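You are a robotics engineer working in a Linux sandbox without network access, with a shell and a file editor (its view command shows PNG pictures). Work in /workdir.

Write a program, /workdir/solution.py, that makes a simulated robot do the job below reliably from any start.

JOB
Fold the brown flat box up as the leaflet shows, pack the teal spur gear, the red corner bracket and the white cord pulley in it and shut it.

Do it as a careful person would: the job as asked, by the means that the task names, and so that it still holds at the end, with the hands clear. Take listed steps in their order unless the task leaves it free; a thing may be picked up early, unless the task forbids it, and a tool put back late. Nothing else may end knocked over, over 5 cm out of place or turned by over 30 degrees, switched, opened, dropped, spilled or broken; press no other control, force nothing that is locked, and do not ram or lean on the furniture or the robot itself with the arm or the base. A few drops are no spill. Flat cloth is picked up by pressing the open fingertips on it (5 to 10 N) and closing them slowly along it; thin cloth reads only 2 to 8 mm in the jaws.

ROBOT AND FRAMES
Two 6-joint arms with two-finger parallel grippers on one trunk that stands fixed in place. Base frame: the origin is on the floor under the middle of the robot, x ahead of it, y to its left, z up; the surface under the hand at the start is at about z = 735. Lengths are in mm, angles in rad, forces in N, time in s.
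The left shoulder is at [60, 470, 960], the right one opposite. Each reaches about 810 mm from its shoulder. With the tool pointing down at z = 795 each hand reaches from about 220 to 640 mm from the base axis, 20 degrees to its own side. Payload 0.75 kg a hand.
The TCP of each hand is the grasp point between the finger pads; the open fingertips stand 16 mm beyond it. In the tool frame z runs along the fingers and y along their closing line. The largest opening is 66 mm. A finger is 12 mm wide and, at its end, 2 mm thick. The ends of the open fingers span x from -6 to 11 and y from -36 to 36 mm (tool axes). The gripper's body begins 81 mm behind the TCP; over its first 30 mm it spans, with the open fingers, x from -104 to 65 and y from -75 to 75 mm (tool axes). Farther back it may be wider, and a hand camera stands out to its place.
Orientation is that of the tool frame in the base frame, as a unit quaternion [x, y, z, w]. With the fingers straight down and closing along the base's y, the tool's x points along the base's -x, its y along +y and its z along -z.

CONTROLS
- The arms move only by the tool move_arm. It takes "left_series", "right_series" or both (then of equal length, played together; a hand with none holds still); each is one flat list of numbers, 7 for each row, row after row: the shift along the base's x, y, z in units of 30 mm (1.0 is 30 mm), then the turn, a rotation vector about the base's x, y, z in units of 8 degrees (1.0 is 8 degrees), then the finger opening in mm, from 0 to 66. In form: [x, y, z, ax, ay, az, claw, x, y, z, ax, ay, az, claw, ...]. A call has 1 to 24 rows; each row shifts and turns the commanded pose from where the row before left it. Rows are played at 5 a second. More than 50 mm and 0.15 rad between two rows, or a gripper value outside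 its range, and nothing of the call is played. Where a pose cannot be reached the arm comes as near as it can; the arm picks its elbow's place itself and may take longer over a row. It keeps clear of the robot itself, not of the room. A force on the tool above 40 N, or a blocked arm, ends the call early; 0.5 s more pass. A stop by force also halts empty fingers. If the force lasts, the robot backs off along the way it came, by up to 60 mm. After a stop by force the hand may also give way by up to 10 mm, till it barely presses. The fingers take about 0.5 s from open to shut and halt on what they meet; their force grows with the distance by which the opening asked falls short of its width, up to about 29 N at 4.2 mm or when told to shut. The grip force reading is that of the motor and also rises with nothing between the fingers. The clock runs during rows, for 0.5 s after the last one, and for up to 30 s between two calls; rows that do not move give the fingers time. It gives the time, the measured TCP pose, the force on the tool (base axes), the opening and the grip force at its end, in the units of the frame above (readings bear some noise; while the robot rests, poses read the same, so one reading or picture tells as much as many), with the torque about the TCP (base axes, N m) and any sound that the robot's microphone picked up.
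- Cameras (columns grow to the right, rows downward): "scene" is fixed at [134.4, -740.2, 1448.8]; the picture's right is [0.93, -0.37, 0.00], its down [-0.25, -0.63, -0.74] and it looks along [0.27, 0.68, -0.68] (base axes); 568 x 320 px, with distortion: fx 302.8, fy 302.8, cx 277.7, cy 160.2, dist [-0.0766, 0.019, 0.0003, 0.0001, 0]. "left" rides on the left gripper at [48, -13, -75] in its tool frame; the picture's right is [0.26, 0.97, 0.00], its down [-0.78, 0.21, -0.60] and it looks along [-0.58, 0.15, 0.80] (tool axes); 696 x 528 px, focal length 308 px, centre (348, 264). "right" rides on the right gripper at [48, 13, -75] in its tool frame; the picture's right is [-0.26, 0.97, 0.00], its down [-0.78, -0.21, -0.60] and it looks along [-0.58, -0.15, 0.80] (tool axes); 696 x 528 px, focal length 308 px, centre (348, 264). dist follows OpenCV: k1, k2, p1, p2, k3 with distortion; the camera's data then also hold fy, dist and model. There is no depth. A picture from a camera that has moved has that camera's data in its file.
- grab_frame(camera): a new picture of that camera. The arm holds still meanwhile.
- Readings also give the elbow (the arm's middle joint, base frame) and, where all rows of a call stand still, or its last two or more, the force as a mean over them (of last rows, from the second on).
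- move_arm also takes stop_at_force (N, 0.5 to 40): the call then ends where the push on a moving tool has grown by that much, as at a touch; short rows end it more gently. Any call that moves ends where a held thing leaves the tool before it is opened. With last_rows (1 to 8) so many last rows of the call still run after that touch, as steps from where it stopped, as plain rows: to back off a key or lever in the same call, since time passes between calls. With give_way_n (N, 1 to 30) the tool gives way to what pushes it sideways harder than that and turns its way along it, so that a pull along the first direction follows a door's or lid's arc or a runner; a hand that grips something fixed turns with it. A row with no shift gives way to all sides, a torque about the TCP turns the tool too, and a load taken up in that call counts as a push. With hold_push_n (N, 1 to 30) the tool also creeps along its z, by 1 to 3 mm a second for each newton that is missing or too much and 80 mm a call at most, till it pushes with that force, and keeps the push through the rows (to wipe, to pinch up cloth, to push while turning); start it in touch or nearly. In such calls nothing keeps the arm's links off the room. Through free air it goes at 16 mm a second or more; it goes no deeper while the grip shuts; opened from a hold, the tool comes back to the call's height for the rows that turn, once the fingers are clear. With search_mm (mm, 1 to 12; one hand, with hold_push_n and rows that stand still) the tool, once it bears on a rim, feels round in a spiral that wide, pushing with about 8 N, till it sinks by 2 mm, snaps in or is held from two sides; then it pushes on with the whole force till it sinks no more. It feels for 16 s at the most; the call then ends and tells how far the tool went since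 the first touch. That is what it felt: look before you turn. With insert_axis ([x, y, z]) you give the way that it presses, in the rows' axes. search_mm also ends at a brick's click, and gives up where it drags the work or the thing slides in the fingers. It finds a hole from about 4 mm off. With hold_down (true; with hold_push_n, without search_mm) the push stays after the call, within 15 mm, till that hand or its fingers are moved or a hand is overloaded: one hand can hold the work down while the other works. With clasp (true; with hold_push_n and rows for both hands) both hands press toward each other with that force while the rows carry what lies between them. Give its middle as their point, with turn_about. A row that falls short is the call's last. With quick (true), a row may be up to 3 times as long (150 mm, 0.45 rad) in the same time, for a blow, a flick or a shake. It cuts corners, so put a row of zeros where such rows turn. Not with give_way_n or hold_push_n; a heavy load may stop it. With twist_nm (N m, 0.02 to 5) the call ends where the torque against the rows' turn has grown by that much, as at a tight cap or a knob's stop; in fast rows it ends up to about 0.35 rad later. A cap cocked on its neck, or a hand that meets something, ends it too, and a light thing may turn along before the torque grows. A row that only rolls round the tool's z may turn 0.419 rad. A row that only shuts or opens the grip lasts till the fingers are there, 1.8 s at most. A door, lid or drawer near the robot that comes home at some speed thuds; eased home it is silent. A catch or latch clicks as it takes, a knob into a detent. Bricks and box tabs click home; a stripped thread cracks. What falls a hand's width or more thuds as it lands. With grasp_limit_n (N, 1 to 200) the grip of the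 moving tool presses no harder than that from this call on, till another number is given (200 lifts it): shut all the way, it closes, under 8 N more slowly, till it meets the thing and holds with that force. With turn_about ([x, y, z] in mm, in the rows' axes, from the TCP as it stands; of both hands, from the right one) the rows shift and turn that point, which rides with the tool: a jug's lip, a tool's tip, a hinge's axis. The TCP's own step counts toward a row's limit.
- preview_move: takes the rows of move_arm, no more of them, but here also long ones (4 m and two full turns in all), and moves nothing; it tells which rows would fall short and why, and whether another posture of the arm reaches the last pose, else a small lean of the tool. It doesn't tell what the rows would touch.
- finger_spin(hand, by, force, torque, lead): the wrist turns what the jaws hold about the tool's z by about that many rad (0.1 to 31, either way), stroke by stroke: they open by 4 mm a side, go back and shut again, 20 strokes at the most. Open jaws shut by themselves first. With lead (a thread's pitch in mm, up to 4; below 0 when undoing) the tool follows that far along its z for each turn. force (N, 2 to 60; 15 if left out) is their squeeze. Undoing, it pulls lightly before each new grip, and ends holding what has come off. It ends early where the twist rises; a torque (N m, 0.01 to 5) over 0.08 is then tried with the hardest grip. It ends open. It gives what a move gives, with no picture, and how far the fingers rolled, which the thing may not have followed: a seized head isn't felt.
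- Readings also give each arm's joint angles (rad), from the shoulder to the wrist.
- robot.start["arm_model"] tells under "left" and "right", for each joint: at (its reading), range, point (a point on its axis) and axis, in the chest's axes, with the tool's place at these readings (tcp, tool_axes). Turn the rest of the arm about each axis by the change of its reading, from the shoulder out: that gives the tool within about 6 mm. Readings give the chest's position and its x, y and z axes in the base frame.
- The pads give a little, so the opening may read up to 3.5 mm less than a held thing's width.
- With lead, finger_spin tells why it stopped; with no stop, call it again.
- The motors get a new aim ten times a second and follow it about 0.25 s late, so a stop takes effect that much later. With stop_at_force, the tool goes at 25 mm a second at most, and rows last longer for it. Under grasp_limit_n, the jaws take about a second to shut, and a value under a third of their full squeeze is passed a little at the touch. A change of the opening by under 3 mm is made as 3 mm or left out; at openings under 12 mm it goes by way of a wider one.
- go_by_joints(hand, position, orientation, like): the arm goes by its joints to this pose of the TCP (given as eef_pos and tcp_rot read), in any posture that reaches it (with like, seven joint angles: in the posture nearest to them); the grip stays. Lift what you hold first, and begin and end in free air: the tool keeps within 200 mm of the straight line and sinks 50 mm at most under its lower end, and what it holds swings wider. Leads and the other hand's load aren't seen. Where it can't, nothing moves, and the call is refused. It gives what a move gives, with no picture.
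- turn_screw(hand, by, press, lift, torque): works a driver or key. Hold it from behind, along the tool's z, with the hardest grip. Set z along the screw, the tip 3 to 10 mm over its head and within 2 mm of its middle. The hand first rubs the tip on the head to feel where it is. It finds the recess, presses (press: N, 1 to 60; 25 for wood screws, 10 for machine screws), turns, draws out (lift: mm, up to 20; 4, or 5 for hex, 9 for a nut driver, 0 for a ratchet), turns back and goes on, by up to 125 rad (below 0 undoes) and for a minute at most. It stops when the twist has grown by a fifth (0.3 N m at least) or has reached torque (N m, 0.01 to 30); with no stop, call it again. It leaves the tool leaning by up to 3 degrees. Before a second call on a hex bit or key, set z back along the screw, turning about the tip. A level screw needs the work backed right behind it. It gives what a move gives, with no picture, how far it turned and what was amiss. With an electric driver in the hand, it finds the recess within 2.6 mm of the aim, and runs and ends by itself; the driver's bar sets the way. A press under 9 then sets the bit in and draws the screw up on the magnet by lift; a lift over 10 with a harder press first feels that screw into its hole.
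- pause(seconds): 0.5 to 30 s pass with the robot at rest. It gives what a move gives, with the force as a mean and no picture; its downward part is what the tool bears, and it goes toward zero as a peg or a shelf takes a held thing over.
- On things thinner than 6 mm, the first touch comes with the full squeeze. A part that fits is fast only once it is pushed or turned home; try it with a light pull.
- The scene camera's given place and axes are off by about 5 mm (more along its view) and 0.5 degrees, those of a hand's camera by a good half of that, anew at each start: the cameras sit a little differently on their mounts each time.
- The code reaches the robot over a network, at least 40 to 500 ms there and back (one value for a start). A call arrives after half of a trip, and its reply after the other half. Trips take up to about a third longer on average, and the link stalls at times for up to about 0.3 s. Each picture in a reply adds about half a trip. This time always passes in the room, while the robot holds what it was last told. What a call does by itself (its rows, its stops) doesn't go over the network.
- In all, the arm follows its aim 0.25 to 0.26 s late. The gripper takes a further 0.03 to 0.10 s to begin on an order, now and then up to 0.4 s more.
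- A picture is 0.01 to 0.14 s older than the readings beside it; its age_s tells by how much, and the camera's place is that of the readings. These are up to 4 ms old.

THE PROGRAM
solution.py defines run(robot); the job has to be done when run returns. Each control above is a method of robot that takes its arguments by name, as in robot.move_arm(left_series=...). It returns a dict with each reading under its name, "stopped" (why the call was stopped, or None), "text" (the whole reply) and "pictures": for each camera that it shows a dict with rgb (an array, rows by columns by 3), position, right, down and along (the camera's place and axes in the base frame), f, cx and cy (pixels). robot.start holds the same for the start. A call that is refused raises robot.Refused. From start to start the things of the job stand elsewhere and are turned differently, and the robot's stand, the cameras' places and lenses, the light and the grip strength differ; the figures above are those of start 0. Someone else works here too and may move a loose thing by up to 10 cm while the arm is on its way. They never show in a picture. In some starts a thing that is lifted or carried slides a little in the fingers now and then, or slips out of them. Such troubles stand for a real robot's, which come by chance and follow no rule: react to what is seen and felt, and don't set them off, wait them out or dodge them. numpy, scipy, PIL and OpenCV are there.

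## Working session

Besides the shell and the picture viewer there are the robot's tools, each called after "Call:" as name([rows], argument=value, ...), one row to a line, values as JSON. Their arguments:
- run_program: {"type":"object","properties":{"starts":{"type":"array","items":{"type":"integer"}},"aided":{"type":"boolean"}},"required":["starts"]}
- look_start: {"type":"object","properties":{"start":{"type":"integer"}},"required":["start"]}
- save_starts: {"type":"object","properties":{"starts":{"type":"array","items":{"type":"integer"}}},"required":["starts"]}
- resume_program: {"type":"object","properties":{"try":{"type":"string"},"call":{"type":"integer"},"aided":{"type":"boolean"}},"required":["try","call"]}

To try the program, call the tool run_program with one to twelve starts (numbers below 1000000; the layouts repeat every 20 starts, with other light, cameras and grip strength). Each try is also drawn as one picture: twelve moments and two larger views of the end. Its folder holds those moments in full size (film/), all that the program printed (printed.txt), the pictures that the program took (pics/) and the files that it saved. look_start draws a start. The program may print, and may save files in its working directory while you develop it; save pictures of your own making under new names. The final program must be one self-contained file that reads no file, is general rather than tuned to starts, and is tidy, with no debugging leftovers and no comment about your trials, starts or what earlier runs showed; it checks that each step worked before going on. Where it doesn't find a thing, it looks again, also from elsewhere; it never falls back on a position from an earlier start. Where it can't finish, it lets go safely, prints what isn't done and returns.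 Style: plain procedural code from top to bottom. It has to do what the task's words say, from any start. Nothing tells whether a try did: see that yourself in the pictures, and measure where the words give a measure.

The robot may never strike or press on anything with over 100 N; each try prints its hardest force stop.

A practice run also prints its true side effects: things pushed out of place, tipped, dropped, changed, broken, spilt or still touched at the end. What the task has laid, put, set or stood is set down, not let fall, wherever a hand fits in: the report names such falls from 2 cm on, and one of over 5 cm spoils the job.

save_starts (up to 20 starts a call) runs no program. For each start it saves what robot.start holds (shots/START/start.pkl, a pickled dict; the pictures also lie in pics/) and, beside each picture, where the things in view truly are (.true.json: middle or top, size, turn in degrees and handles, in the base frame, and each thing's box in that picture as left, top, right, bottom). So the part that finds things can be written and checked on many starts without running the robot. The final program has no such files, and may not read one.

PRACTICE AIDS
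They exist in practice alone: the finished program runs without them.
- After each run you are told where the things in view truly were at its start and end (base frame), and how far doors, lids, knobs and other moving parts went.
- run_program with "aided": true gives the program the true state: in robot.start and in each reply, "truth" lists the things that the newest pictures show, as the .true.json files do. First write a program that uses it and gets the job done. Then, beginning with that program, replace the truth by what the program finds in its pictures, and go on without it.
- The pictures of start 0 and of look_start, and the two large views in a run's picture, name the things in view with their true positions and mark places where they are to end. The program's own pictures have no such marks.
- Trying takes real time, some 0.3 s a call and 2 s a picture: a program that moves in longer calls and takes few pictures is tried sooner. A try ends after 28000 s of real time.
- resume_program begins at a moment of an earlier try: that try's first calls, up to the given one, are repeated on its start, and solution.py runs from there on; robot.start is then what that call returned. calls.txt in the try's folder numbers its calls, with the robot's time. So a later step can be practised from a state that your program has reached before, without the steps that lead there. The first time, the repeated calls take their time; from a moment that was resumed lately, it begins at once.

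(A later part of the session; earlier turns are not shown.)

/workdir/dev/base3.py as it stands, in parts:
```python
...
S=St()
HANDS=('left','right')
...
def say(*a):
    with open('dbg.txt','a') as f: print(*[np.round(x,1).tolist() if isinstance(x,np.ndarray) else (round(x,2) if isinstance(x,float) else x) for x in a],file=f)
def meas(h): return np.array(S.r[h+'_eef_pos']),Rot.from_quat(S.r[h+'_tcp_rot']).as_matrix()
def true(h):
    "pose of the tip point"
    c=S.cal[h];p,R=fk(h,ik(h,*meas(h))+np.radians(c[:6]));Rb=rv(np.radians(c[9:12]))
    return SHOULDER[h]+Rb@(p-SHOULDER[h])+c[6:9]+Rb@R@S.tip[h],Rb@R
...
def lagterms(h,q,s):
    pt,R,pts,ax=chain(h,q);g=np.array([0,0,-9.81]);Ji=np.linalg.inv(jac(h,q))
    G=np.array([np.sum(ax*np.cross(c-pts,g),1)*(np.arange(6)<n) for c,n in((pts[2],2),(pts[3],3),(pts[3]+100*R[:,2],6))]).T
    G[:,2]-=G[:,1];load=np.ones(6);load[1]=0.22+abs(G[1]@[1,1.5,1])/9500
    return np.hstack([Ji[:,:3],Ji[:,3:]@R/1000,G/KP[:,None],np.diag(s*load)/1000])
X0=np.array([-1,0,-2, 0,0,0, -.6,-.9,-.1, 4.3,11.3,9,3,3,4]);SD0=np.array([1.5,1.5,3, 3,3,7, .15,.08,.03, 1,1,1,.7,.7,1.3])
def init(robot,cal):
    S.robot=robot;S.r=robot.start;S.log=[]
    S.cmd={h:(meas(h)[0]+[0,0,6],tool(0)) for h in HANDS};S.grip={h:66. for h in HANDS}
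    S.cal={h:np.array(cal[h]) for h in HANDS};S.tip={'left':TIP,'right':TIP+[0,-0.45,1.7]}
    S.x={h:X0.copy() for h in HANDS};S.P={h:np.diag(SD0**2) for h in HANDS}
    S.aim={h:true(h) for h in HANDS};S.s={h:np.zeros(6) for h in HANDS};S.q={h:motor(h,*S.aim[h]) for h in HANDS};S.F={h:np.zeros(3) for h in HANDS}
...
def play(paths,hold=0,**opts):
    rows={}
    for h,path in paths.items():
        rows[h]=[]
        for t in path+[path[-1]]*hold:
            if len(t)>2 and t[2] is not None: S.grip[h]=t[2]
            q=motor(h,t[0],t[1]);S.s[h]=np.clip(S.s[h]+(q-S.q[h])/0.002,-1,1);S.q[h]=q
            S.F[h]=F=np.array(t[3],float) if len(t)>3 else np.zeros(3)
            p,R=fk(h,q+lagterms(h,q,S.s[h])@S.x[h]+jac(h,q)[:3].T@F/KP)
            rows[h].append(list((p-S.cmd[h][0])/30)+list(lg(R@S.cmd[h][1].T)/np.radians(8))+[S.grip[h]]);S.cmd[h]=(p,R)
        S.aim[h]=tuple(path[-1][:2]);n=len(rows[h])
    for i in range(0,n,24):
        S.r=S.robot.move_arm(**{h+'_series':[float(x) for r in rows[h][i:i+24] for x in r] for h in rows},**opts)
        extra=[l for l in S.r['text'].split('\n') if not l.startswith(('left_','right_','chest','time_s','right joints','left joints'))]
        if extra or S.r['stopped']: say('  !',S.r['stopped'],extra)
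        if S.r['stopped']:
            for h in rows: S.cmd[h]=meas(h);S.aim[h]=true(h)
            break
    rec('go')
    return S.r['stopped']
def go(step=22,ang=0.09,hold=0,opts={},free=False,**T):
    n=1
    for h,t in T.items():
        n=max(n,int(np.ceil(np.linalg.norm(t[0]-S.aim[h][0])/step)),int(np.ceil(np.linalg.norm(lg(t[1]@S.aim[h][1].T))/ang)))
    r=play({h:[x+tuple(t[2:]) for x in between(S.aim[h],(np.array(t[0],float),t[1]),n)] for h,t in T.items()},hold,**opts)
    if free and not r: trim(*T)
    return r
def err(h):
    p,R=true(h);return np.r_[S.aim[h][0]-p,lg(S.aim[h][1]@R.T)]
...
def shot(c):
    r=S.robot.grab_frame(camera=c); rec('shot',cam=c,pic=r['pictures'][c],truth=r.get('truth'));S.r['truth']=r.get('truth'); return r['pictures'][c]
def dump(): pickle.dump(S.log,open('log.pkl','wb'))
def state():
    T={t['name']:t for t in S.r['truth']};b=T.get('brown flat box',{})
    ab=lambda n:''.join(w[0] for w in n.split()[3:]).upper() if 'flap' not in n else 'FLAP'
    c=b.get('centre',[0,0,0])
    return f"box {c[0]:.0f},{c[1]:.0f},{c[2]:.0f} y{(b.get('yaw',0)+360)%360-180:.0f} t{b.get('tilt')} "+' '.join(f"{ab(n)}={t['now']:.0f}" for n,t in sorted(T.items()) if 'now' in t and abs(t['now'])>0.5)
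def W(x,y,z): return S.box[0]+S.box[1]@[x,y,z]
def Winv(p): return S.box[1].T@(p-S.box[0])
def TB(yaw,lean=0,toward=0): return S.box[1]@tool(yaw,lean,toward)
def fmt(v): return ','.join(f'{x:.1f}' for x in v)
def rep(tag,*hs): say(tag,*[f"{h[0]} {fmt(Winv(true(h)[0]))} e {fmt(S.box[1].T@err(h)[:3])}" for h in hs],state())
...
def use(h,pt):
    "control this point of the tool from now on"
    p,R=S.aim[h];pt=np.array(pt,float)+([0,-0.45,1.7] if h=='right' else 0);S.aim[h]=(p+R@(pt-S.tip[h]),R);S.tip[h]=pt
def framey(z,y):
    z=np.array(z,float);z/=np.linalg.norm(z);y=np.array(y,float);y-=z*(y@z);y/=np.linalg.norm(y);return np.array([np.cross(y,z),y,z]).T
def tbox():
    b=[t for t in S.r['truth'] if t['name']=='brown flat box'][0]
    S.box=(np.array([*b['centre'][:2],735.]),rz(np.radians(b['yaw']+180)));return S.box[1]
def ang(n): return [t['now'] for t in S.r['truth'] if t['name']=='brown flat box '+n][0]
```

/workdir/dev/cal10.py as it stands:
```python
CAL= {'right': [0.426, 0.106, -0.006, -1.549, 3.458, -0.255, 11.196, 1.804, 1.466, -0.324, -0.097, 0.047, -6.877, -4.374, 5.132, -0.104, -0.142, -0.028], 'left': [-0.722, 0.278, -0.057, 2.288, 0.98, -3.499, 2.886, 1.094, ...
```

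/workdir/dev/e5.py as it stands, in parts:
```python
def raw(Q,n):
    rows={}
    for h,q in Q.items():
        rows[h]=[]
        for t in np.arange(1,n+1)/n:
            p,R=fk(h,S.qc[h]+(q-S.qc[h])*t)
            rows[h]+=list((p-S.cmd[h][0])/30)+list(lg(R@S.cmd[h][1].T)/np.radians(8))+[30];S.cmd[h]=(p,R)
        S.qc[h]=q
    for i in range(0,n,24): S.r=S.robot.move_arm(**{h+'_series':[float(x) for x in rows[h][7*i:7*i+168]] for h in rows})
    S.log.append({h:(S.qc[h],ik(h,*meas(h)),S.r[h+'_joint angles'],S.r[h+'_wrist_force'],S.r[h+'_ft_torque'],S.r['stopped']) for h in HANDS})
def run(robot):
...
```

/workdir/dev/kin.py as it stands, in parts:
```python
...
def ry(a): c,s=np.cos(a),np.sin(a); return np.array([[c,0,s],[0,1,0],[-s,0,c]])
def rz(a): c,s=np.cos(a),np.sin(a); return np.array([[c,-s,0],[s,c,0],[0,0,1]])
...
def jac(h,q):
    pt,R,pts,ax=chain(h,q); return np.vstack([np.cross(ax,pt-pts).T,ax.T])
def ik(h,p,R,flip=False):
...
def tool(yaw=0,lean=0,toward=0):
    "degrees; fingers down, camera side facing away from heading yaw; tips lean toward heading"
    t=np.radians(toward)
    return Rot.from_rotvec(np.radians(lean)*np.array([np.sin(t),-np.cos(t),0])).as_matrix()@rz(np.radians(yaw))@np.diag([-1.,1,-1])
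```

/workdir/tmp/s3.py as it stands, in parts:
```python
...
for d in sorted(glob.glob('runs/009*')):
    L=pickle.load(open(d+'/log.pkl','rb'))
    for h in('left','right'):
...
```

View /workdir/tmp/s.png

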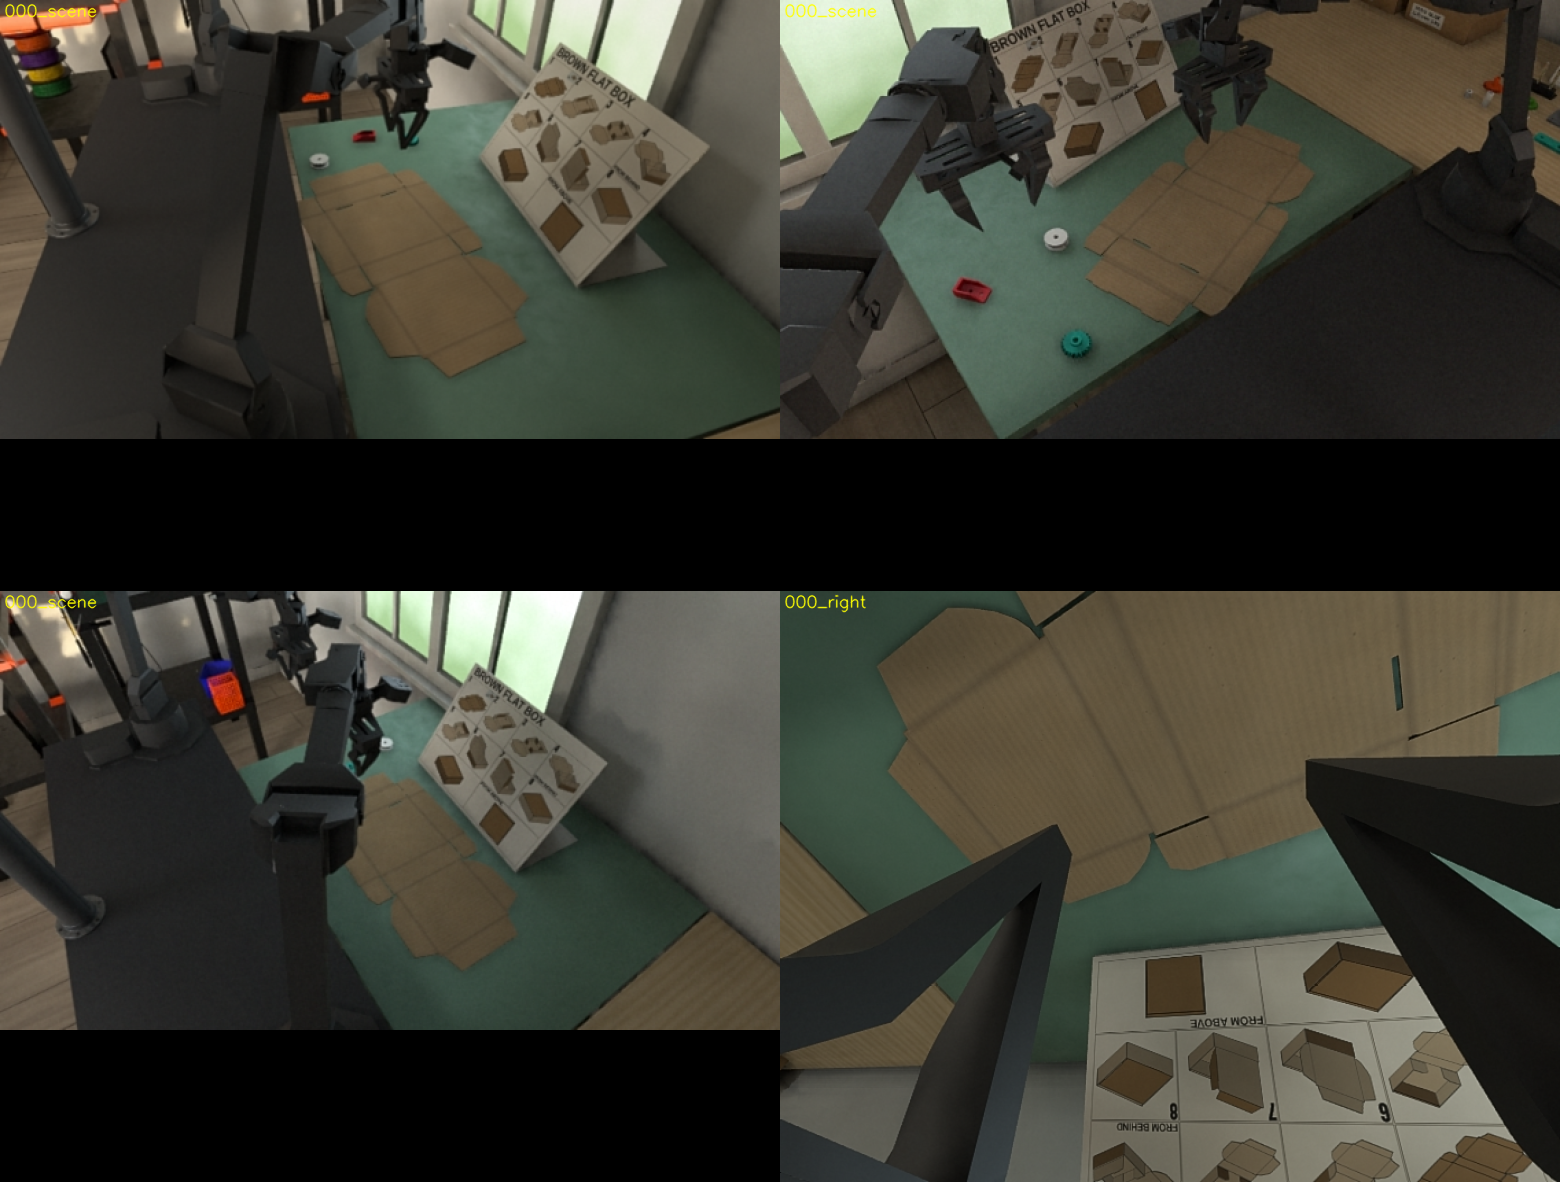

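```bash
cd /workdir; cat dev/ortho.py; cat > tmp/pl.py <<'E'
import pickle,numpy as np,cv2
def ray(p,u,v):
    K=np.array([[p['f'],0,p['cx']],[0,p.get('fy',p['f']),p['cy']],[0,0,1]]);x,y=cv2.undistortPoints(np.array([[[u,v]]],float),K,np.array(p.get('dist',[0]*5),float))[0,0]
    return np.array(p['position']),x*np.array(p['right'])+y*np.array(p['down'])+np.array(p['along'])
k=568/780
for s,pts in ((10,[(275,100),(300,230),(335,400)]),(3,[(1140-780,420),(1270-780,290),(1400-780,180)]),(5,[(240,770-590),(390,1025-590)])):
    p=pickle.load(open(f'shots/{s}/start.pkl','rb'))['pictures']['scene']
    for u,v in pts:
        o,d=ray(p,u*k,v*k);print(s,o,[np.round(o+d*(z-o[2])/d[2])[:2] for z in(833,800,770)])
E
python3 tmp/pl.py
cat > dev/e7.py <<'E'
def run(robot):
  init(robot,CAL);B=tbox()
  try:
    Y=40;h='left'
    R0=B@framey([0,-0.62,-1],[-1,0,0])
    use(h,(-1.9,33,15.3))
    for a in ((60,140,140),(90,80,80),(84,Y,30),(84,Y,12)):
        go(free=True,step=15,left=(W(*a),R0,66),right=(W(0,-200,200),tool(30)));rep('free',h)
    Rt=lambda a:B@ry(-np.radians(a))@B.T@R0
    go(step=3,left=(W(84,Y,3),Rt(-2.5)));rep('touch',h)
    go(left=(W(84,Y,3),Rt(-2.5),66,[0,0,-10]));rep('press',h);shot('scene')
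    say(Winv(true(h)[0]-true(h)[1][:,1]*66))
    for g in (60,54,48):
        use(h,(-1.9,g/2,15.3));go(left=(W(84+min((66-g)/2,3),Y,3),Rt(-2.5),g,[0,0,-20]),hold=2);rep(g,h);say(S.r['left_opening'],S.r['left_grip_force'],Winv(true(h)[0]-true(h)[1][:,1]*S.r['left_opening']))
    shot('left')
    for a in (0,4,8,12,16,20,25,30):
        go(left=(W(87,Y,3),Rt(a),g,[0,0,-20]));rep(a,h);say(S.r['left_opening'],S.r['left_grip_force'],Winv(true(h)[0]-true(h)[1][:,1]*S.r['left_opening']))
    shot('left');shot('scene')
    go(left=(W(87,Y,3),Rt(a),66,[0,0,-10]),hold=3);rep('open',h)
    for t in (2,5,20):
        S.r=robot.pause(seconds=t);say(state())
  finally: dump()
E
cat dev/kin.py dev/base3.py dev/cal10.py dev/e7.py > solution.py
```

```text
import sys; sys.path.insert(0,'/workdir/dev')
from kin import *
import pickle,cv2,json
def camR(p): 
    R=np.array([p['right'],p['down'],p['along']]).T
    u,s,v=np.linalg.svd(R); return u@v
def proj(p,X,R=None,c=None):
    R=camR(p) if R is None else R; c=np.array(p['position']) if c is None else c
    Y=(X-c)@R; x=Y[...,0]/Y[...,2];y=Y[...,1]/Y[...,2]
    if p.get('dist') is not None:
        k=p['dist'];r2=x*x+y*y;g=1+k[0]*r2+k[1]*r2*r2
        x,y=x*g+2*k[2]*x*y+k[3]*(r2+2*x*x),y*g+k[2]*(r2+2*y*y)+2*k[3]*x*y
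    return np.stack([p['cx']+p['f']*x,p['cy']+p.get('fy',p['f'])*y],-1),Y[...,2]
def ortho(p,c,yaw,s=2,z=738,R=None,pos=None,xr=(-180,180),yr=(-380,230)):
    Y,X=np.meshgrid(np.arange(yr[1],yr[0],-1/s),np.arange(xr[1],xr[0],-1/s))
    P=np.stack([X,Y,0*X],-1)@rz(yaw).T+[c[0],c[1],z]
    uv,d=proj(p,P,R,pos); uv[d<0]=-10
    return cv2.remap(p['rgb'][...,::-1],uv[...,0].astype('f4'),uv[...,1].astype('f4'),cv2.INTER_CUBIC)
10 [ 151.2 -742.1 1377.6] [array([179., 381.]), array([180., 449.]), array([182., 511.])]
10 [ 151.2 -742.1 1377.6] [array([ 176., -112.]), array([177., -74.]), array([179., -39.])]
10 [ 151.2 -742.1 1377.6] [array([ 175., -431.]), array([ 177., -413.]), array([ 178., -395.])]
3 [-119.   365.1 1486.3] [array([130., 210.]), array([142., 202.]), array([154., 195.])]
3 [-119.   365.1 1486.3] [array([175., -56.]), array([190., -77.]), array([204., -97.])]
3 [-119.   365.1 1486.3] [array([ 207., -413.]), array([ 224., -453.]), array([ 239., -488.])]
5 [  68.5 -604.9 1532.9] [array([174., 223.]), array([179., 262.]), array([184., 298.])]
5 [  68.5 -604.9 1532.9] [array([ 178., -451.]), array([ 183., -444.]), array([ 188., -438.])]
```

Call:
run_program(starts=[10], aided=true)

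```text
start 10: the program ran to its end; ended at 54 s after 25 calls; force stops 0; side effects: order box is still touched; order box left side is still touched; picture: runs/012_start10/film.png
truly, at the start (base frame, mm): brown flat box middle [340.0, -31.0, 736.0], turned -168.0 degrees; teal spur gear middle [476.0, 249.0, 743.0], turned -40.0 degrees; brown flat box inside top [340.0, -33.0, 738.0], turned -168.0 degrees; red corner bracket middle [373.0, 292.0, 743.0], turned 169.0 degrees; white cord pulley middle [249.0, 208.0, 743.0], turned -43.0 degrees; brown flat box back wall middle [363.0, -142.0, 736.0], turned to -0.0 degrees (shut 90.0, open 0.0); brown flat box right side middle [224.0, -56.0, 736.0], turned to 0.0 degrees (shut 90.0, open 0.0); brown flat box left side middle [455.0, -7.0, 736.0], turned to 0.0 degrees (shut 90.0, open 0.0); brown flat box right back ear middle [248.0, -166.0, 736.0], turned to 0.0 degrees (shut 90.0, open 0.0); brown flat box left back ear middle [479.0, -117.0, 736.0], turned to 0.0 degrees (shut 90.0, open 0.0); brown flat box front wall middle [316.0, 79.0, 736.0], turned to -0.0 degrees (shut 90.0, open 0.0); brown flat box lid middle [386.0, -248.0, 736.0], turned to 0.0 degrees (shut 90.0, open 0.0); brown flat box wall top middle [310.0, 109.0, 736.0], turned to -0.0 degrees (shut 90.0, open 0.0); brown flat box right front ear middle [201.0, 54.0, 736.0], turned to -0.0 degrees (shut 90.0, open 0.0); brown flat box left front ear middle [432.0, 103.0, 736.0], turned to -0.0 degrees (shut 90.0, open 0.0); brown flat box right lid wing middle [281.0, -274.0, 736.0], turned to 0.0 degrees (shut 90.0, open 0.0)
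truly, at the end (base frame, mm): brown flat box middle [333.0, -29.0, 737.0], turned -167.0 degrees; teal spur gear middle [476.0, 249.0, 743.0], turned -40.0 degrees; brown flat box inside top [333.0, -31.0, 738.0], turned -167.0 degrees; red corner bracket middle [373.0, 292.0, 743.0], turned 169.0 degrees; white cord pulley middle [249.0, 208.0, 743.0], turned -43.0 degrees; brown flat box left side middle [448.0, -2.0, 736.0], turned to 0.0 degrees (shut 90.0, open 0.0); brown flat box left front ear middle [422.0, 107.0, 737.0], turned to 0.1 degrees (shut 90.0, open 0.0); brown flat box front wall middle [307.0, 81.0, 737.0], turned to 0.1 degrees (shut 90.0, open 0.0); brown flat box wall top middle [300.0, 110.0, 737.0], turned to -0.0 degrees (shut 90.0, open 0.0); brown flat box left back ear middle [473.0, -112.0, 737.0], turned to 0.0 degrees (shut 90.0, open 0.0); brown flat box inner wall middle [293.0, 139.0, 737.0], turned to -0.0 degrees (shut 90.0, open 0.0); brown flat box back wall middle [358.0, -140.0, 737.0], turned to 0.0 degrees (shut 90.0, open 0.0); brown flat box lid middle [383.0, -245.0, 737.0], turned to -0.0 degrees (shut 90.0, open 0.0); brown flat box left lid wing middle [489.0, -223.0, 737.0], turned to 0.0 degrees (shut 90.0, open 0.0); brown flat box right side middle [218.0, -56.0, 737.0], turned to 0.0 degrees (shut 90.0, open 0.0); brown flat box right lid wing middle [279.0, -273.0, 737.0], turned to 0.0 degrees (shut 90.0, open 0.0)
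truly, parts that move: brown flat box back wall turns from 90 (shut) to 0 (open) degrees: -0 at the start, -0 to -0 on the way, 0 at the end; brown flat box right side turns from 90 (shut) to 0 (open) degrees: 0 at the start, 0 to 0 on the way, 0 at the end; brown flat box left side turns from 90 (shut) to 0 (open) degrees: 0 at the start, 0 to 0.5 on the way, 0 at the end; brown flat box right back ear turns from 90 (shut) to 0 (open) degrees: 0 at the start, 0 to 0 on the way, 0 at the end; brown flat box left back ear turns from 90 (shut) to 0 (open) degrees: 0 at the start, 0 to 0 on the way, 0 at the end; brown flat box front wall turns from 90 (shut) to 0 (open) degrees: -0 at the start, -0 to 0.2 on the way, 0.1 at the end; brown flat box lid turns from 90 (shut) to 0 (open) degrees: 0 at the start, 0 to 0 on the way, -0 at the end; brown flat box wall top turns from 90 (shut) to 0 (open) degrees: -0 at the start, -0 to -0 on the way, -0 at the end
```

```bash
cd /workdir; cat $(ls -d runs/* | tail -1)/dbg.txt
```

```text
free l 58.7,140.6,139.1 e 1.3,-0.6,0.9 box 340,-31,736 y12 t0 
free l 89.9,80.4,78.0 e 0.1,-0.4,2.0 box 340,-31,736 y12 t0 
free l 83.8,38.8,31.6 e 0.2,1.2,-1.6 box 340,-31,736 y12 t0 
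free l 82.9,38.3,12.8 e 1.1,1.7,-0.8 box 340,-31,736 y12 t0 
touch l 83.4,40.2,3.1 e 0.6,-0.2,-0.1 box 340,-31,736 y12 t0 
press l 83.6,40.4,2.6 e 0.4,-0.4,0.4 box 340,-31,736 y12 t0 
[149.5, 39.2, 0.4]
60 l 84.5,40.5,2.5 e 2.5,-0.5,0.5 box 340,-31,736 y12 t0 
60.7 2.1 [145.2, 38.2, 1.2]
54 l 87.4,46.6,2.6 e -0.4,-6.6,0.4 box 337,-28,737 y13 t0 
54.9 3.8 [142.3, 44.2, 2.4]
48 l 91.2,47.5,2.9 e -4.2,-7.5,0.1 box 336,-28,737 y13 t0 
48.5 1.9 [139.7, 45.1, 3.0]
0 l 90.4,47.4,2.7 e -3.4,-7.4,0.3 box 336,-28,737 y13 t0 
47.3 0.1 [137.6, 45.3, 4.2]
4 l 89.9,48.3,2.6 e -2.9,-8.3,0.4 box 336,-28,737 y13 t0 
47.1 0.0 [136.9, 46.8, 6.4]
8 l 89.7,48.4,2.6 e -2.7,-8.4,0.4 box 336,-28,737 y13 t0 
47.1 0.2 [136.4, 47.3, 9.0]
12 l 89.4,48.4,2.3 e -2.4,-8.4,0.7 box 336,-28,737 y13 t0 
46.9 0.1 [135.5, 47.7, 11.2]
16 l 88.9,49.4,2.6 e -1.9,-9.4,0.4 box 336,-28,737 y13 t0 
46.7 0.1 [134.1, 49.2, 14.3]
20 l 89.1,49.9,2.4 e -2.1,-9.9,0.6 box 336,-28,737 y13 t0 
46.5 0.2 [133.2, 50.5, 17.0]
  ! None ['left hand out of reach, approached as far as the arm can: row 1 (row 1: joint 6 at its end (1 is at the shoulder); short by 3.0 mm and 0.052 rad)']
25 l 89.6,49.7,2.4 e -2.6,-9.7,0.6 box 336,-28,737 y13 t0 
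46.9 0.0 [133.1, 50.0, 19.8]
  ! None ['left hand out of reach, approached as far as the arm can: row 1 (row 1: joint 6 at its end (1 is at the shoulder); short by 8.0 mm and 0.035 rad)']
30 l 89.3,49.6,2.4 e -2.3,-9.6,0.6 box 336,-28,737 y13 t0 
46.7 0.0 [132.6, 49.6, 19.9]
open l 93.8,50.0,6.2 e -6.8,-10.0,-3.2 box 333,-29,737 y13 t0 
box 333,-29,737 y13 t0 
box 333,-29,737 y13 t0 
box 333,-29,737 y13 t0 
```

```bash
cd /workdir
python3 - <<'E'
s=open('/workdir/dev/base3.py').read()
s=s.replace("""        rows[h]=[]
        for t in path+[path[-1]]*hold:""","""        rows[h]=[];F0=S.F[h]
        for i,t in enumerate(path+[path[-1]]*hold):""")
s=s.replace("S.F[h]=F=np.array(t[3],float) if len(t)>3 else np.zeros(3)","F=np.array(t[3],float) if len(t)>3 else np.zeros(3);S.F[h]=F=F0+(F-F0)*min(1,(i+1)/len(path))")
s=s.replace("    for h,t in T.items():\n        n=max(n,","    for h,t in T.items():\n        n=max(n,int(np.ceil(np.linalg.norm((t[3] if len(t)>3 else 0)-S.F[h])/3)),")
open('/workdir/dev/base3.py','w').write(s)
E
cat > dev/e6.py <<'E'
def run(robot):
  init(robot,CAL);B=tbox()
  try:
    Rr=TB(60,20,60);Rl=B@framey([-0.17,-0.55,-1],[1,0,0])
    g=66;Y=30
    use('left',(8.7,g/2,15.3))
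    for a,b in (((100,140,140),(0,-150,130)),((150,80,80),(-40,-60,80))):
        go(free=True,step=15,left=(W(*a),Rl,g),right=(W(*b),Rr,0))
    for N in (8,12):
      B=tbox()
      for a,b in (((160,Y,30),(-50,Y,30)),((149,Y,12),(-50,Y,12))):
        go(free=True,step=15,left=(W(*a),Rl,g),right=(W(*b),Rr,0))
      go(step=3,right=(W(-50,Y,4.3),Rr),left=(W(149,Y,0.5),Rl))
      go(right=(W(-50,Y,4.3),Rr,0,B@[0,0,-25]),left=(W(149,Y,0.5),Rl,g,[0,0,-3]));rep('press',*HANDS)
      shot('scene')
      for x,z,f,d in ((144,.5,2,3),(144,.5,N,3),(144,.5,N,1),(144,1,N,0),(144,3,N,0),(144,6,N,0),(143,9,N,0),(143,12,N,0),(142,15,N,0),(141,18,N,0),(139,22,N,0),(137,26,N-1,0),(134,31,N-2,0)):
        go(step=3,left=(W(x,Y,z),Rl,g,B@[-f,0,-d]),right=(W(-50,Y,4.3),Rr,0,B@[f/2,0,-25]));rep((x,z,f,d),*HANDS)
        if ang('left side')<1 and z>5: break
      if ang('left side')>5: break
    shot('left');shot('right')
    go(left=(W(160,Y,30),Rl,g),right=(W(-50,Y,4.3),Rr,0,B@[0,0,-15]))
    for t in (2,5,20):
        S.r=robot.pause(seconds=t);say(state())
  finally: dump()
E
cat dev/kin.py dev/base3.py dev/cal10.py dev/e6.py > solution.py
```

```text
(no output)
```

Call:
run_program(starts=[10], aided=true)

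```text
start 10: the program ran to its end; ended at 64 s after 30 calls; force stops 0; side effects: order box is still touched; picture: runs/013_start10/film.png
truly, at the start (base frame, mm): brown flat box middle [340.0, -31.0, 736.0], turned -168.0 degrees; teal spur gear middle [476.0, 249.0, 743.0], turned -40.0 degrees; brown flat box inside top [340.0, -33.0, 738.0], turned -168.0 degrees; red corner bracket middle [373.0, 292.0, 743.0], turned 169.0 degrees; white cord pulley middle [249.0, 208.0, 743.0], turned -43.0 degrees; brown flat box back wall middle [363.0, -142.0, 736.0], turned to -0.0 degrees (shut 90.0, open 0.0); brown flat box right side middle [224.0, -56.0, 736.0], turned to 0.0 degrees (shut 90.0, open 0.0); brown flat box left side middle [455.0, -7.0, 736.0], turned to 0.0 degrees (shut 90.0, open 0.0); brown flat box right back ear middle [248.0, -166.0, 736.0], turned to 0.0 degrees (shut 90.0, open 0.0); brown flat box left back ear middle [479.0, -117.0, 736.0], turned to 0.0 degrees (shut 90.0, open 0.0); brown flat box front wall middle [316.0, 79.0, 736.0], turned to -0.0 degrees (shut 90.0, open 0.0); brown flat box lid middle [386.0, -248.0, 736.0], turned to 0.0 degrees (shut 90.0, open 0.0); brown flat box wall top middle [310.0, 109.0, 736.0], turned to -0.0 degrees (shut 90.0, open 0.0); brown flat box right front ear middle [201.0, 54.0, 736.0], turned to -0.0 degrees (shut 90.0, open 0.0); brown flat box left front ear middle [432.0, 103.0, 736.0], turned to -0.0 degrees (shut 90.0, open 0.0); brown flat box right lid wing middle [281.0, -274.0, 736.0], turned to 0.0 degrees (shut 90.0, open 0.0)
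truly, at the end (base frame, mm): brown flat box middle [335.0, -49.0, 736.0], turned -167.0 degrees; brown flat box inside top [335.0, -51.0, 738.0], turned -167.0 degrees; red corner bracket middle [373.0, 292.0, 743.0], turned 169.0 degrees; white cord pulley middle [249.0, 208.0, 743.0], turned -43.0 degrees; brown flat box left side middle [450.0, -24.0, 737.0], turned to 0.2 degrees (shut 90.0, open 0.0); brown flat box right side middle [220.0, -75.0, 737.0], turned to 0.1 degrees (shut 90.0, open 0.0); brown flat box front wall middle [310.0, 61.0, 737.0], turned to 0.2 degrees (shut 90.0, open 0.0); brown flat box left front ear middle [426.0, 86.0, 737.0], turned to 0.5 degrees (shut 90.0, open 0.0); brown flat box right front ear middle [195.0, 35.0, 737.0], turned to 0.2 degrees (shut 90.0, open 0.0); brown flat box wall top middle [304.0, 90.0, 737.0], turned to -0.0 degrees (shut 90.0, open 0.0); brown flat box inner wall middle [297.0, 119.0, 737.0], turned to 0.0 degrees (shut 90.0, open 0.0); brown flat box back wall middle [360.0, -160.0, 737.0], turned to 0.0 degrees (shut 90.0, open 0.0); brown flat box left back ear middle [475.0, -134.0, 737.0], turned to 0.3 degrees (shut 90.0, open 0.0); brown flat box right back ear middle [244.0, -185.0, 737.0], turned to 0.1 degrees (shut 90.0, open 0.0); box leaflet middle [712.0, -68.0, 868.0], turned -90.0 degrees; brown flat box lid middle [383.0, -265.0, 737.0], turned to -0.0 degrees (shut 90.0, open 0.0)
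truly, parts that move: brown flat box back wall turns from 90 (shut) to 0 (open) degrees: -0 at the start, -0 to -0 on the way, 0 at the end; brown flat box right side turns from 90 (shut) to 0 (open) degrees: 0 at the start, 0 to 0.1 on the way, 0.1 at the end; brown flat box left side turns from 90 (shut) to 0 (open) degrees: 0 at the start, 0 to 0.2 on the way, 0.2 at the end; brown flat box right back ear turns from 90 (shut) to 0 (open) degrees: 0 at the start, 0 to 0.1 on the way, 0.1 at the end; brown flat box left back ear turns from 90 (shut) to 0 (open) degrees: 0 at the start, 0 to 0.3 on the way, 0.3 at the end; brown flat box front wall turns from 90 (shut) to 0 (open) degrees: -0 at the start, -0 to 0.2 on the way, 0.2 at the end; brown flat box lid turns from 90 (shut) to 0 (open) degrees: 0 at the start, 0 to 0 on the way, -0 at the end; brown flat box wall top turns from 90 (shut) to 0 (open) degrees: -0 at the start, -0 to -0 on the way, -0 at the end
```

```bash
cd /workdir; cat $(ls -d runs/* | tail -1)/dbg.txt
```

```text
press l 149.2,28.3,0.4 e -0.2,1.7,0.1 r -51.6,30.7,4.4 e 1.6,-0.7,-0.1 box 339,-33,736 y12 t0 
(144, 0.5, 2, 3) l 142.9,30.3,0.3 e 1.1,-0.3,0.2 r -51.8,30.1,4.3 e 1.8,-0.1,-0.0 box 339,-33,736 y12 t0 
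(144, 0.5, 8, 3) l 139.6,29.0,2.8 e 4.4,1.0,-2.3 r -53.1,28.3,4.1 e 3.1,1.7,0.2 box 336,-35,736 y12 t0 
(144, 0.5, 8, 1) l 75.6,0.7,3.7 e 68.4,29.3,-3.2 r -53.0,28.2,4.0 e 3.0,1.8,0.3 box 336,-35,736 y12 t0 
(144, 1, 8, 0) l 74.6,0.5,3.8 e 69.4,29.5,-2.8 r -52.9,28.2,4.0 e 2.9,1.8,0.3 box 336,-35,736 y12 t0 
(144, 3, 8, 0) l 74.0,2.0,3.6 e 70.0,28.0,-0.6 r -52.9,28.2,4.0 e 2.9,1.8,0.3 box 336,-35,736 y12 t0 
(144, 6, 8, 0) l 73.5,3.0,3.5 e 70.5,27.0,2.5 r -52.9,28.2,4.0 e 2.9,1.8,0.3 box 336,-35,736 y12 t0 
press l 147.0,27.3,0.3 e 2.0,2.7,0.2 r -52.9,29.6,4.4 e 2.9,0.4,-0.1 box 337,-47,736 y13 t0 
(144, 0.5, 2, 3) l 143.2,30.6,0.7 e 0.8,-0.6,-0.2 r -53.0,29.2,4.3 e 3.0,0.8,0.0 box 337,-47,736 y13 t0 
(144, 0.5, 12, 3) l 59.5,-3.5,3.7 e 84.5,33.5,-3.2 r -54.1,27.1,4.1 e 4.1,2.9,0.2 box 335,-50,736 y13 t0 
(144, 0.5, 12, 1) l 47.3,-6.3,3.8 e 96.7,36.3,-3.3 r -54.0,27.0,4.0 e 4.0,3.0,0.3 box 335,-50,736 y13 t0 
(144, 1, 12, 0) l 46.6,-7.0,4.3 e 97.4,37.0,-3.3 r -54.0,27.1,4.0 e 4.0,2.9,0.3 box 335,-50,736 y13 t0 
(144, 3, 12, 0) l 46.2,-6.3,4.0 e 97.8,36.3,-1.0 r -54.0,27.1,4.1 e 4.0,2.9,0.2 box 335,-50,736 y13 t0 
(144, 6, 12, 0) l 45.5,-5.2,3.7 e 98.5,35.2,2.3 r -53.9,27.0,4.1 e 3.9,3.0,0.2 box 335,-50,736 y13 t0 
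box 335,-50,736 y13 t0 
box 335,-50,736 y13 t0 
box 335,-49,736 y13 t0 
```

```bash
cd /workdir; cat > tmp/s4.py <<'E'
import pickle,glob,sys,numpy as np
exec(open('dev/kin.py').read());exec(open('dev/base3.py').read())
np.set_printoptions(precision=2,suppress=True,linewidth=200)
D=[]
for d in sorted(glob.glob('runs/01[0-3]*')):
    for l in pickle.load(open(d+'/log.pkl','rb')):
        if l['kind']!='go': continue
        for h in HANDS:
            r=l['r'];q=ik(h,np.array(r[h+'_eef_pos']),Rot.from_quat(r[h+'_tcp_rot']).as_matrix());qc=ik(h,*l['cmd'][h])
            if abs(q[5])>2.9: continue
            J=jac(h,q);tau=J[:3].T@r[h+'_wrist_force']/1000+J[3:].T@r[h+'_ft_torque']
            e=qc-q-lagterms(h,q,np.zeros(6))@X0
            D.append(np.r_[h=='left',e,tau])
D=np.array(D)
import matplotlib;matplotlib.use('Agg');import matplotlib.pyplot as P
f,a=P.subplots(2,3,figsize=(13,7))
for j in range(6):
    a.flat[j].scatter(D[:,1+j]*1000,-D[:,7+j],c=D[:,0],s=8,cmap='bwr');a.flat[j].grid()
    for k in (0,1):
        m=D[:,0]==k;print(j,k,np.polyfit(D[m,1+j],-D[m,7+j],1))
P.savefig('tmp/s.png',dpi=70)
E
python3 tmp/s4.py
```

```text
Traceback (most recent call last):
  File "/workdir/tmp/s4.py", line 15, in <module>
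    import matplotlib;matplotlib.use('Agg');import matplotlib.pyplot as P
    ^^^^^^^^^^^^^^^^^
ModuleNotFoundError: No module named 'matplotlib'
```

View /workdir/tmp/s.png

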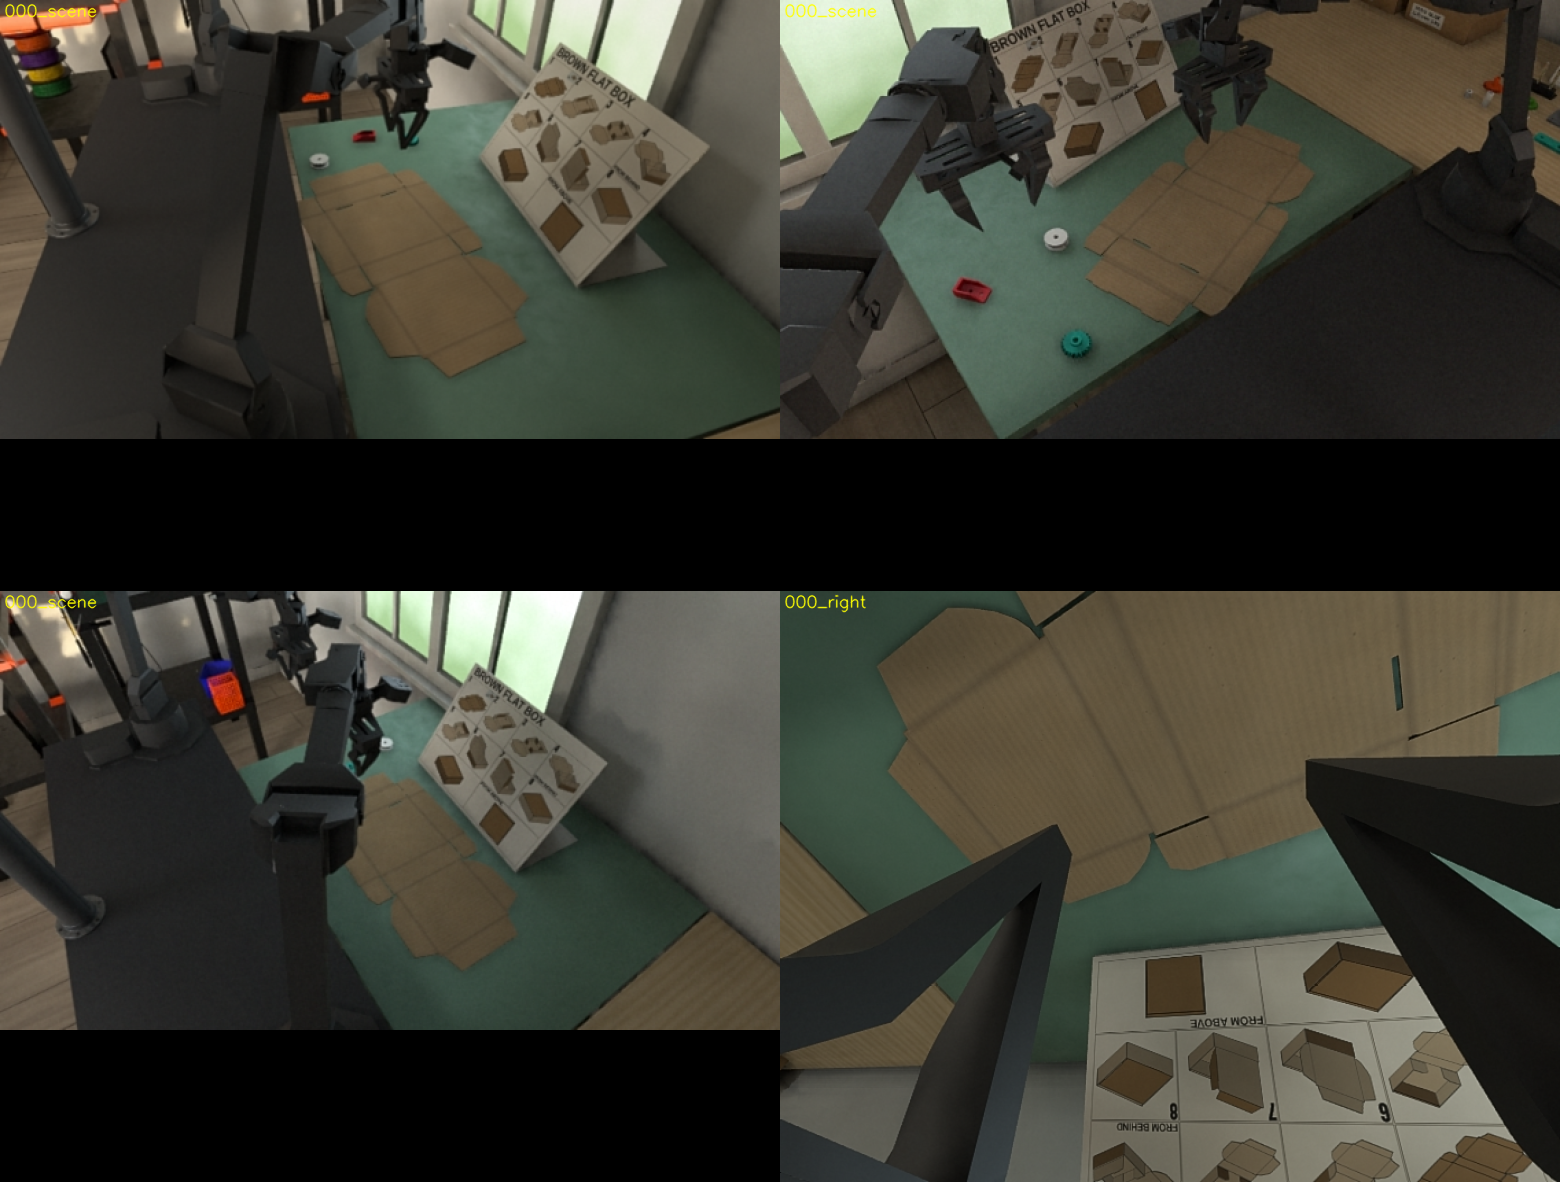

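```bash
cd /workdir; sed -i '/matplotlib/,$d' tmp/s4.py; cat >> tmp/s4.py <<'E'
for j in range(6):
    for k in (0,1):
        m=D[:,0]==k;c=np.polyfit(D[m,1+j],-D[m,7+j],1);print(j,k,c,'res',(np.polyval(c,D[m,1+j])+D[m,7+j]).std().round(3),'range',D[m,7+j].min().round(2),D[m,7+j].max().round(2))
m=D[:,0]==1
print(np.c_[D[m,1:7]*1000,-D[m,7:]][-22:-8])
E
python3 tmp/s4.py
```

```text
0 0 [73.11 -0.07] res 0.364 range -0.72 4.94
0 1 [91.35  0.17] res 0.828 range -9.29 1.52
1 0 [210.66  -0.74] res 1.133 range -13.81 1.68
1 1 [152.89   0.26] res 1.915 range -11.58 3.16
2 0 [284.54  -1.35] res 0.913 range -9.07 2.89
2 1 [228.78   0.22] res 1.146 range -8.63 3.84
3 0 [26.11  0.05] res 0.186 range -0.21 1.11
3 1 [32.75  0.11] res 0.392 range -1.26 2.11
4 0 [76.66  0.89] res 0.652 range -2.86 1.54
4 1 [77.41  0.1 ] res 1.647 range -4.77 2.54
5 0 [ 0.37 -0.06] res 0.071 range -0.11 0.26
5 1 [ 5.17 -0.02] res 0.136 range -0.18 0.75
[[  2.76  13.   -12.16  -0.5    5.08   3.99  -0.57  -0.69  -3.25   0.5   -1.92   0.09]
 [  3.1   14.92 -11.51  -2.38   0.33  11.58  -1.03  -1.25  -3.84   0.41  -2.49   0.09]
 [  2.21  12.45  11.74   9.45  -4.78  -7.58   0.82   2.6    2.17  -0.22   0.71  -0.04]
 [  2.57  12.62  -5.46  -2.43  -5.95   4.2   -0.58   0.38  -2.12   0.21  -1.74  -0.04]
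 [  0.65  18.29  -0.75 -11.4    3.86   7.82  -0.28   2.15  -0.19  -0.07  -0.85  -0.01]
 [ 24.93  -7.87  11.19   4.32  10.7    3.27   3.1    1.09   4.2    0.02   2.98  -0.01]
 [ 98.14   0.45   9.56  15.35  33.88   7.15   9.29   1.05   4.95   1.26   4.77   0.12]
 [ -7.78  -1.27   4.59   1.93   4.12   3.77  -0.49   0.49   2.41  -0.32   1.55   0.08]
 [ -7.52  -5.45   5.09   0.97   0.73   2.02   0.16  -0.37   1.46  -0.05   1.08   0.13]
 [ -7.13  -7.38   2.06  -2.44   4.17   5.57   0.1   -0.7   -0.04   0.17   0.33   0.12]
 [ -6.48 -13.63   4.05  -4.35   2.27   7.53   0.6   -1.42   1.44  -0.05   1.61   0.04]
 [ -5.54 -16.97  -5.92  -5.63   2.33  10.53  -0.31  -2.76  -1.67   0.31  -0.25   0.07]
 [ -2.02  13.16  15.31  12.63  -6.15 -14.84   0.27   1.78   1.54  -0.25   0.44  -0.06]
 [ -3.    16.91  -6.39   0.23   2.65  -6.57  -0.81   1.22  -0.26  -0.14  -0.79  -0.  ]]
```

```bash
cd /workdir; cat > tmp/s5.py <<'E'
import pickle,glob,sys,numpy as np
exec(open('dev/kin.py').read());exec(open('dev/base3.py').read())
np.set_printoptions(precision=1,suppress=True,linewidth=200)
B=rz(np.radians(12));D=[]
for d in sorted(glob.glob('runs/01[0-3]*')):
    for l in pickle.load(open(d+'/log.pkl','rb')):
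        if l['kind']!='go': continue
        for h in HANDS:
            r=l['r'];q=ik(h,np.array(r[h+'_eef_pos']),Rot.from_quat(r[h+'_tcp_rot']).as_matrix());qc=ik(h,*l['cmd'][h])
            if abs(q[5])>2.9: continue
            e=qc-q-lagterms(h,q,np.zeros(6))@X0;J=jac(h,q);J[:3]/=1000
            D.append((e,J,np.r_[r[h+'_wrist_force'],r[h+'_ft_torque']]))
            if '011' in d and h=='left': print(e*1000,B.T@r[h+'_wrist_force'],np.array(r[h+'_ft_torque'])*10)
from scipy.optimize import least_squares
def res(x):
    o=[]
    for e,J,w in D:
        Wt=np.diag([1,1,1,x[6],x[6],x[6]]);A=J.T@Wt
        v=Wt@np.linalg.solve(A.T@A+x[7]**2*np.eye(6),A.T@(-x[:6]*e))
        o.append((v-w)*[1,1,1,10,10,10])
    return np.ravel(o)
s=least_squares(res,[43,265,227,10,37,10,.3,.05],loss='soft_l1');np.set_printoptions(precision=3);print(s.x,s.fun.reshape(-1,6).std(0))
E
python3 tmp/s5.py
```

```text
[ 1.3 15.2  0.2  1.4  9.4 12.3] [ 2.6 -0.8  3. ] [ 0.6 -0.4 -1.6]
[  3.   13.5 -13.7  -3.4   7.3   8.2] [-7.2  8.9  1.4] [-0.7 -1.4 -0.2]
[  1.8  18.8 -17.1  -3.3   5.5  12.2] [-8.5 10.8  2.3] [-0.7  0.2 -1. ]
[ 3.1 13.7  8.8  2.4 -0.5 -2.3] [ 3.1 -2.3  3.4] [ 1.4  0.9 -0.2]
[ 2.2 14.4 -9.  -2.8  0.9  2.5] [-5.   7.1  4.1] [1.3 0.7 0. ]
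[ 1.7 19.  -0.7 -9.4  3.2  4.7] [-6.7  7.6  5.9] [-1.  -1.2  1.1]
[26.4 -6.1  8.9  0.6 11.   3.9] [ 12.3 -10.5  -4.5] [1.1 0.  0.1]
[61.8 -1.4  4.1  7.8 31.4  3.8] [17.6 -8.9 -4.9] [ 1.8 -0.6  0.3]
[63.2 -6.8 -0.1 13.8 28.3  6.6] [ 8.8  1.4 -4.3] [ 0.7 -5.1  2.2]
[63.3 -8.6 -0.   6.8 35.3  9.6] [11.9 -0.3 -6.1] [-0.9 -4.1  2.6]
[62.7 -9.2  2.9  9.2 31.3  4.6] [ 8.3  1.4 -6. ] [-1.3 -4.6  2.6]
[ 65.7 -15.1   8.9   5.2  25.8  10.4] [12.1 -1.7 -7. ] [-1.  -4.1  2.4]
[-11.2 -18.1  12.5   1.6   4.4   3.9] [  8.  -11.6  -5.5] [-0.1 -1.9 -0.8]
[ 78.086 211.914 241.254  96.903  91.125  46.429   0.04    0.117] [2.525 2.051 2.295 1.124 1.523 0.773]
```

```bash
cd /workdir; cat > dev/e8.py <<'E'
def run(robot):
  init(robot,CAL);B=tbox()
  try:
    for pl,Rl,pr,Rr in (([450,150,737],tool(-40,10,-40),[520,-400,737],tool(10,25,10)),([450,150,737],tool(-40,30,-110),[520,-400,737],tool(10,30,70))):
      pl=np.array(pl,float);pr=np.array(pr,float)
      for z in (120,50,15): go(free=True,left=(pl+[0,0,z],Rl,0),right=(pr+[0,0,z],Rr,0))
      go(step=3,left=(pl,Rl),right=(pr,Rr))
      for F in [(0,0,-10),(0,0,-22),(4,0,-22),(-4,0,-22),(0,4,-22),(0,-4,-22),(7,0,-22),(-7,0,-22),(0,7,-22),(0,-7,-22),(5,5,-22),(-5,-5,-22),(0,0,-22),(0,0,-10),(0,0,0)]:
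        go(left=(pl,Rl,0,F),right=(pr,Rr,0,F),hold=3);S.log[-1]['F']=F
        say(F,*[(h[0],fmt(err(h)[:3]),fmt(err(h)[3:]*1000),S.r[h+'_wrist_force']) for h in HANDS])
      go(left=(pl+[0,0,30],Rl,0),right=(pr+[0,0,30],Rr,0))
  finally: dump()
E
cat dev/kin.py dev/base3.py dev/cal10.py dev/e8.py > solution.py
```

```text
(no output)
```

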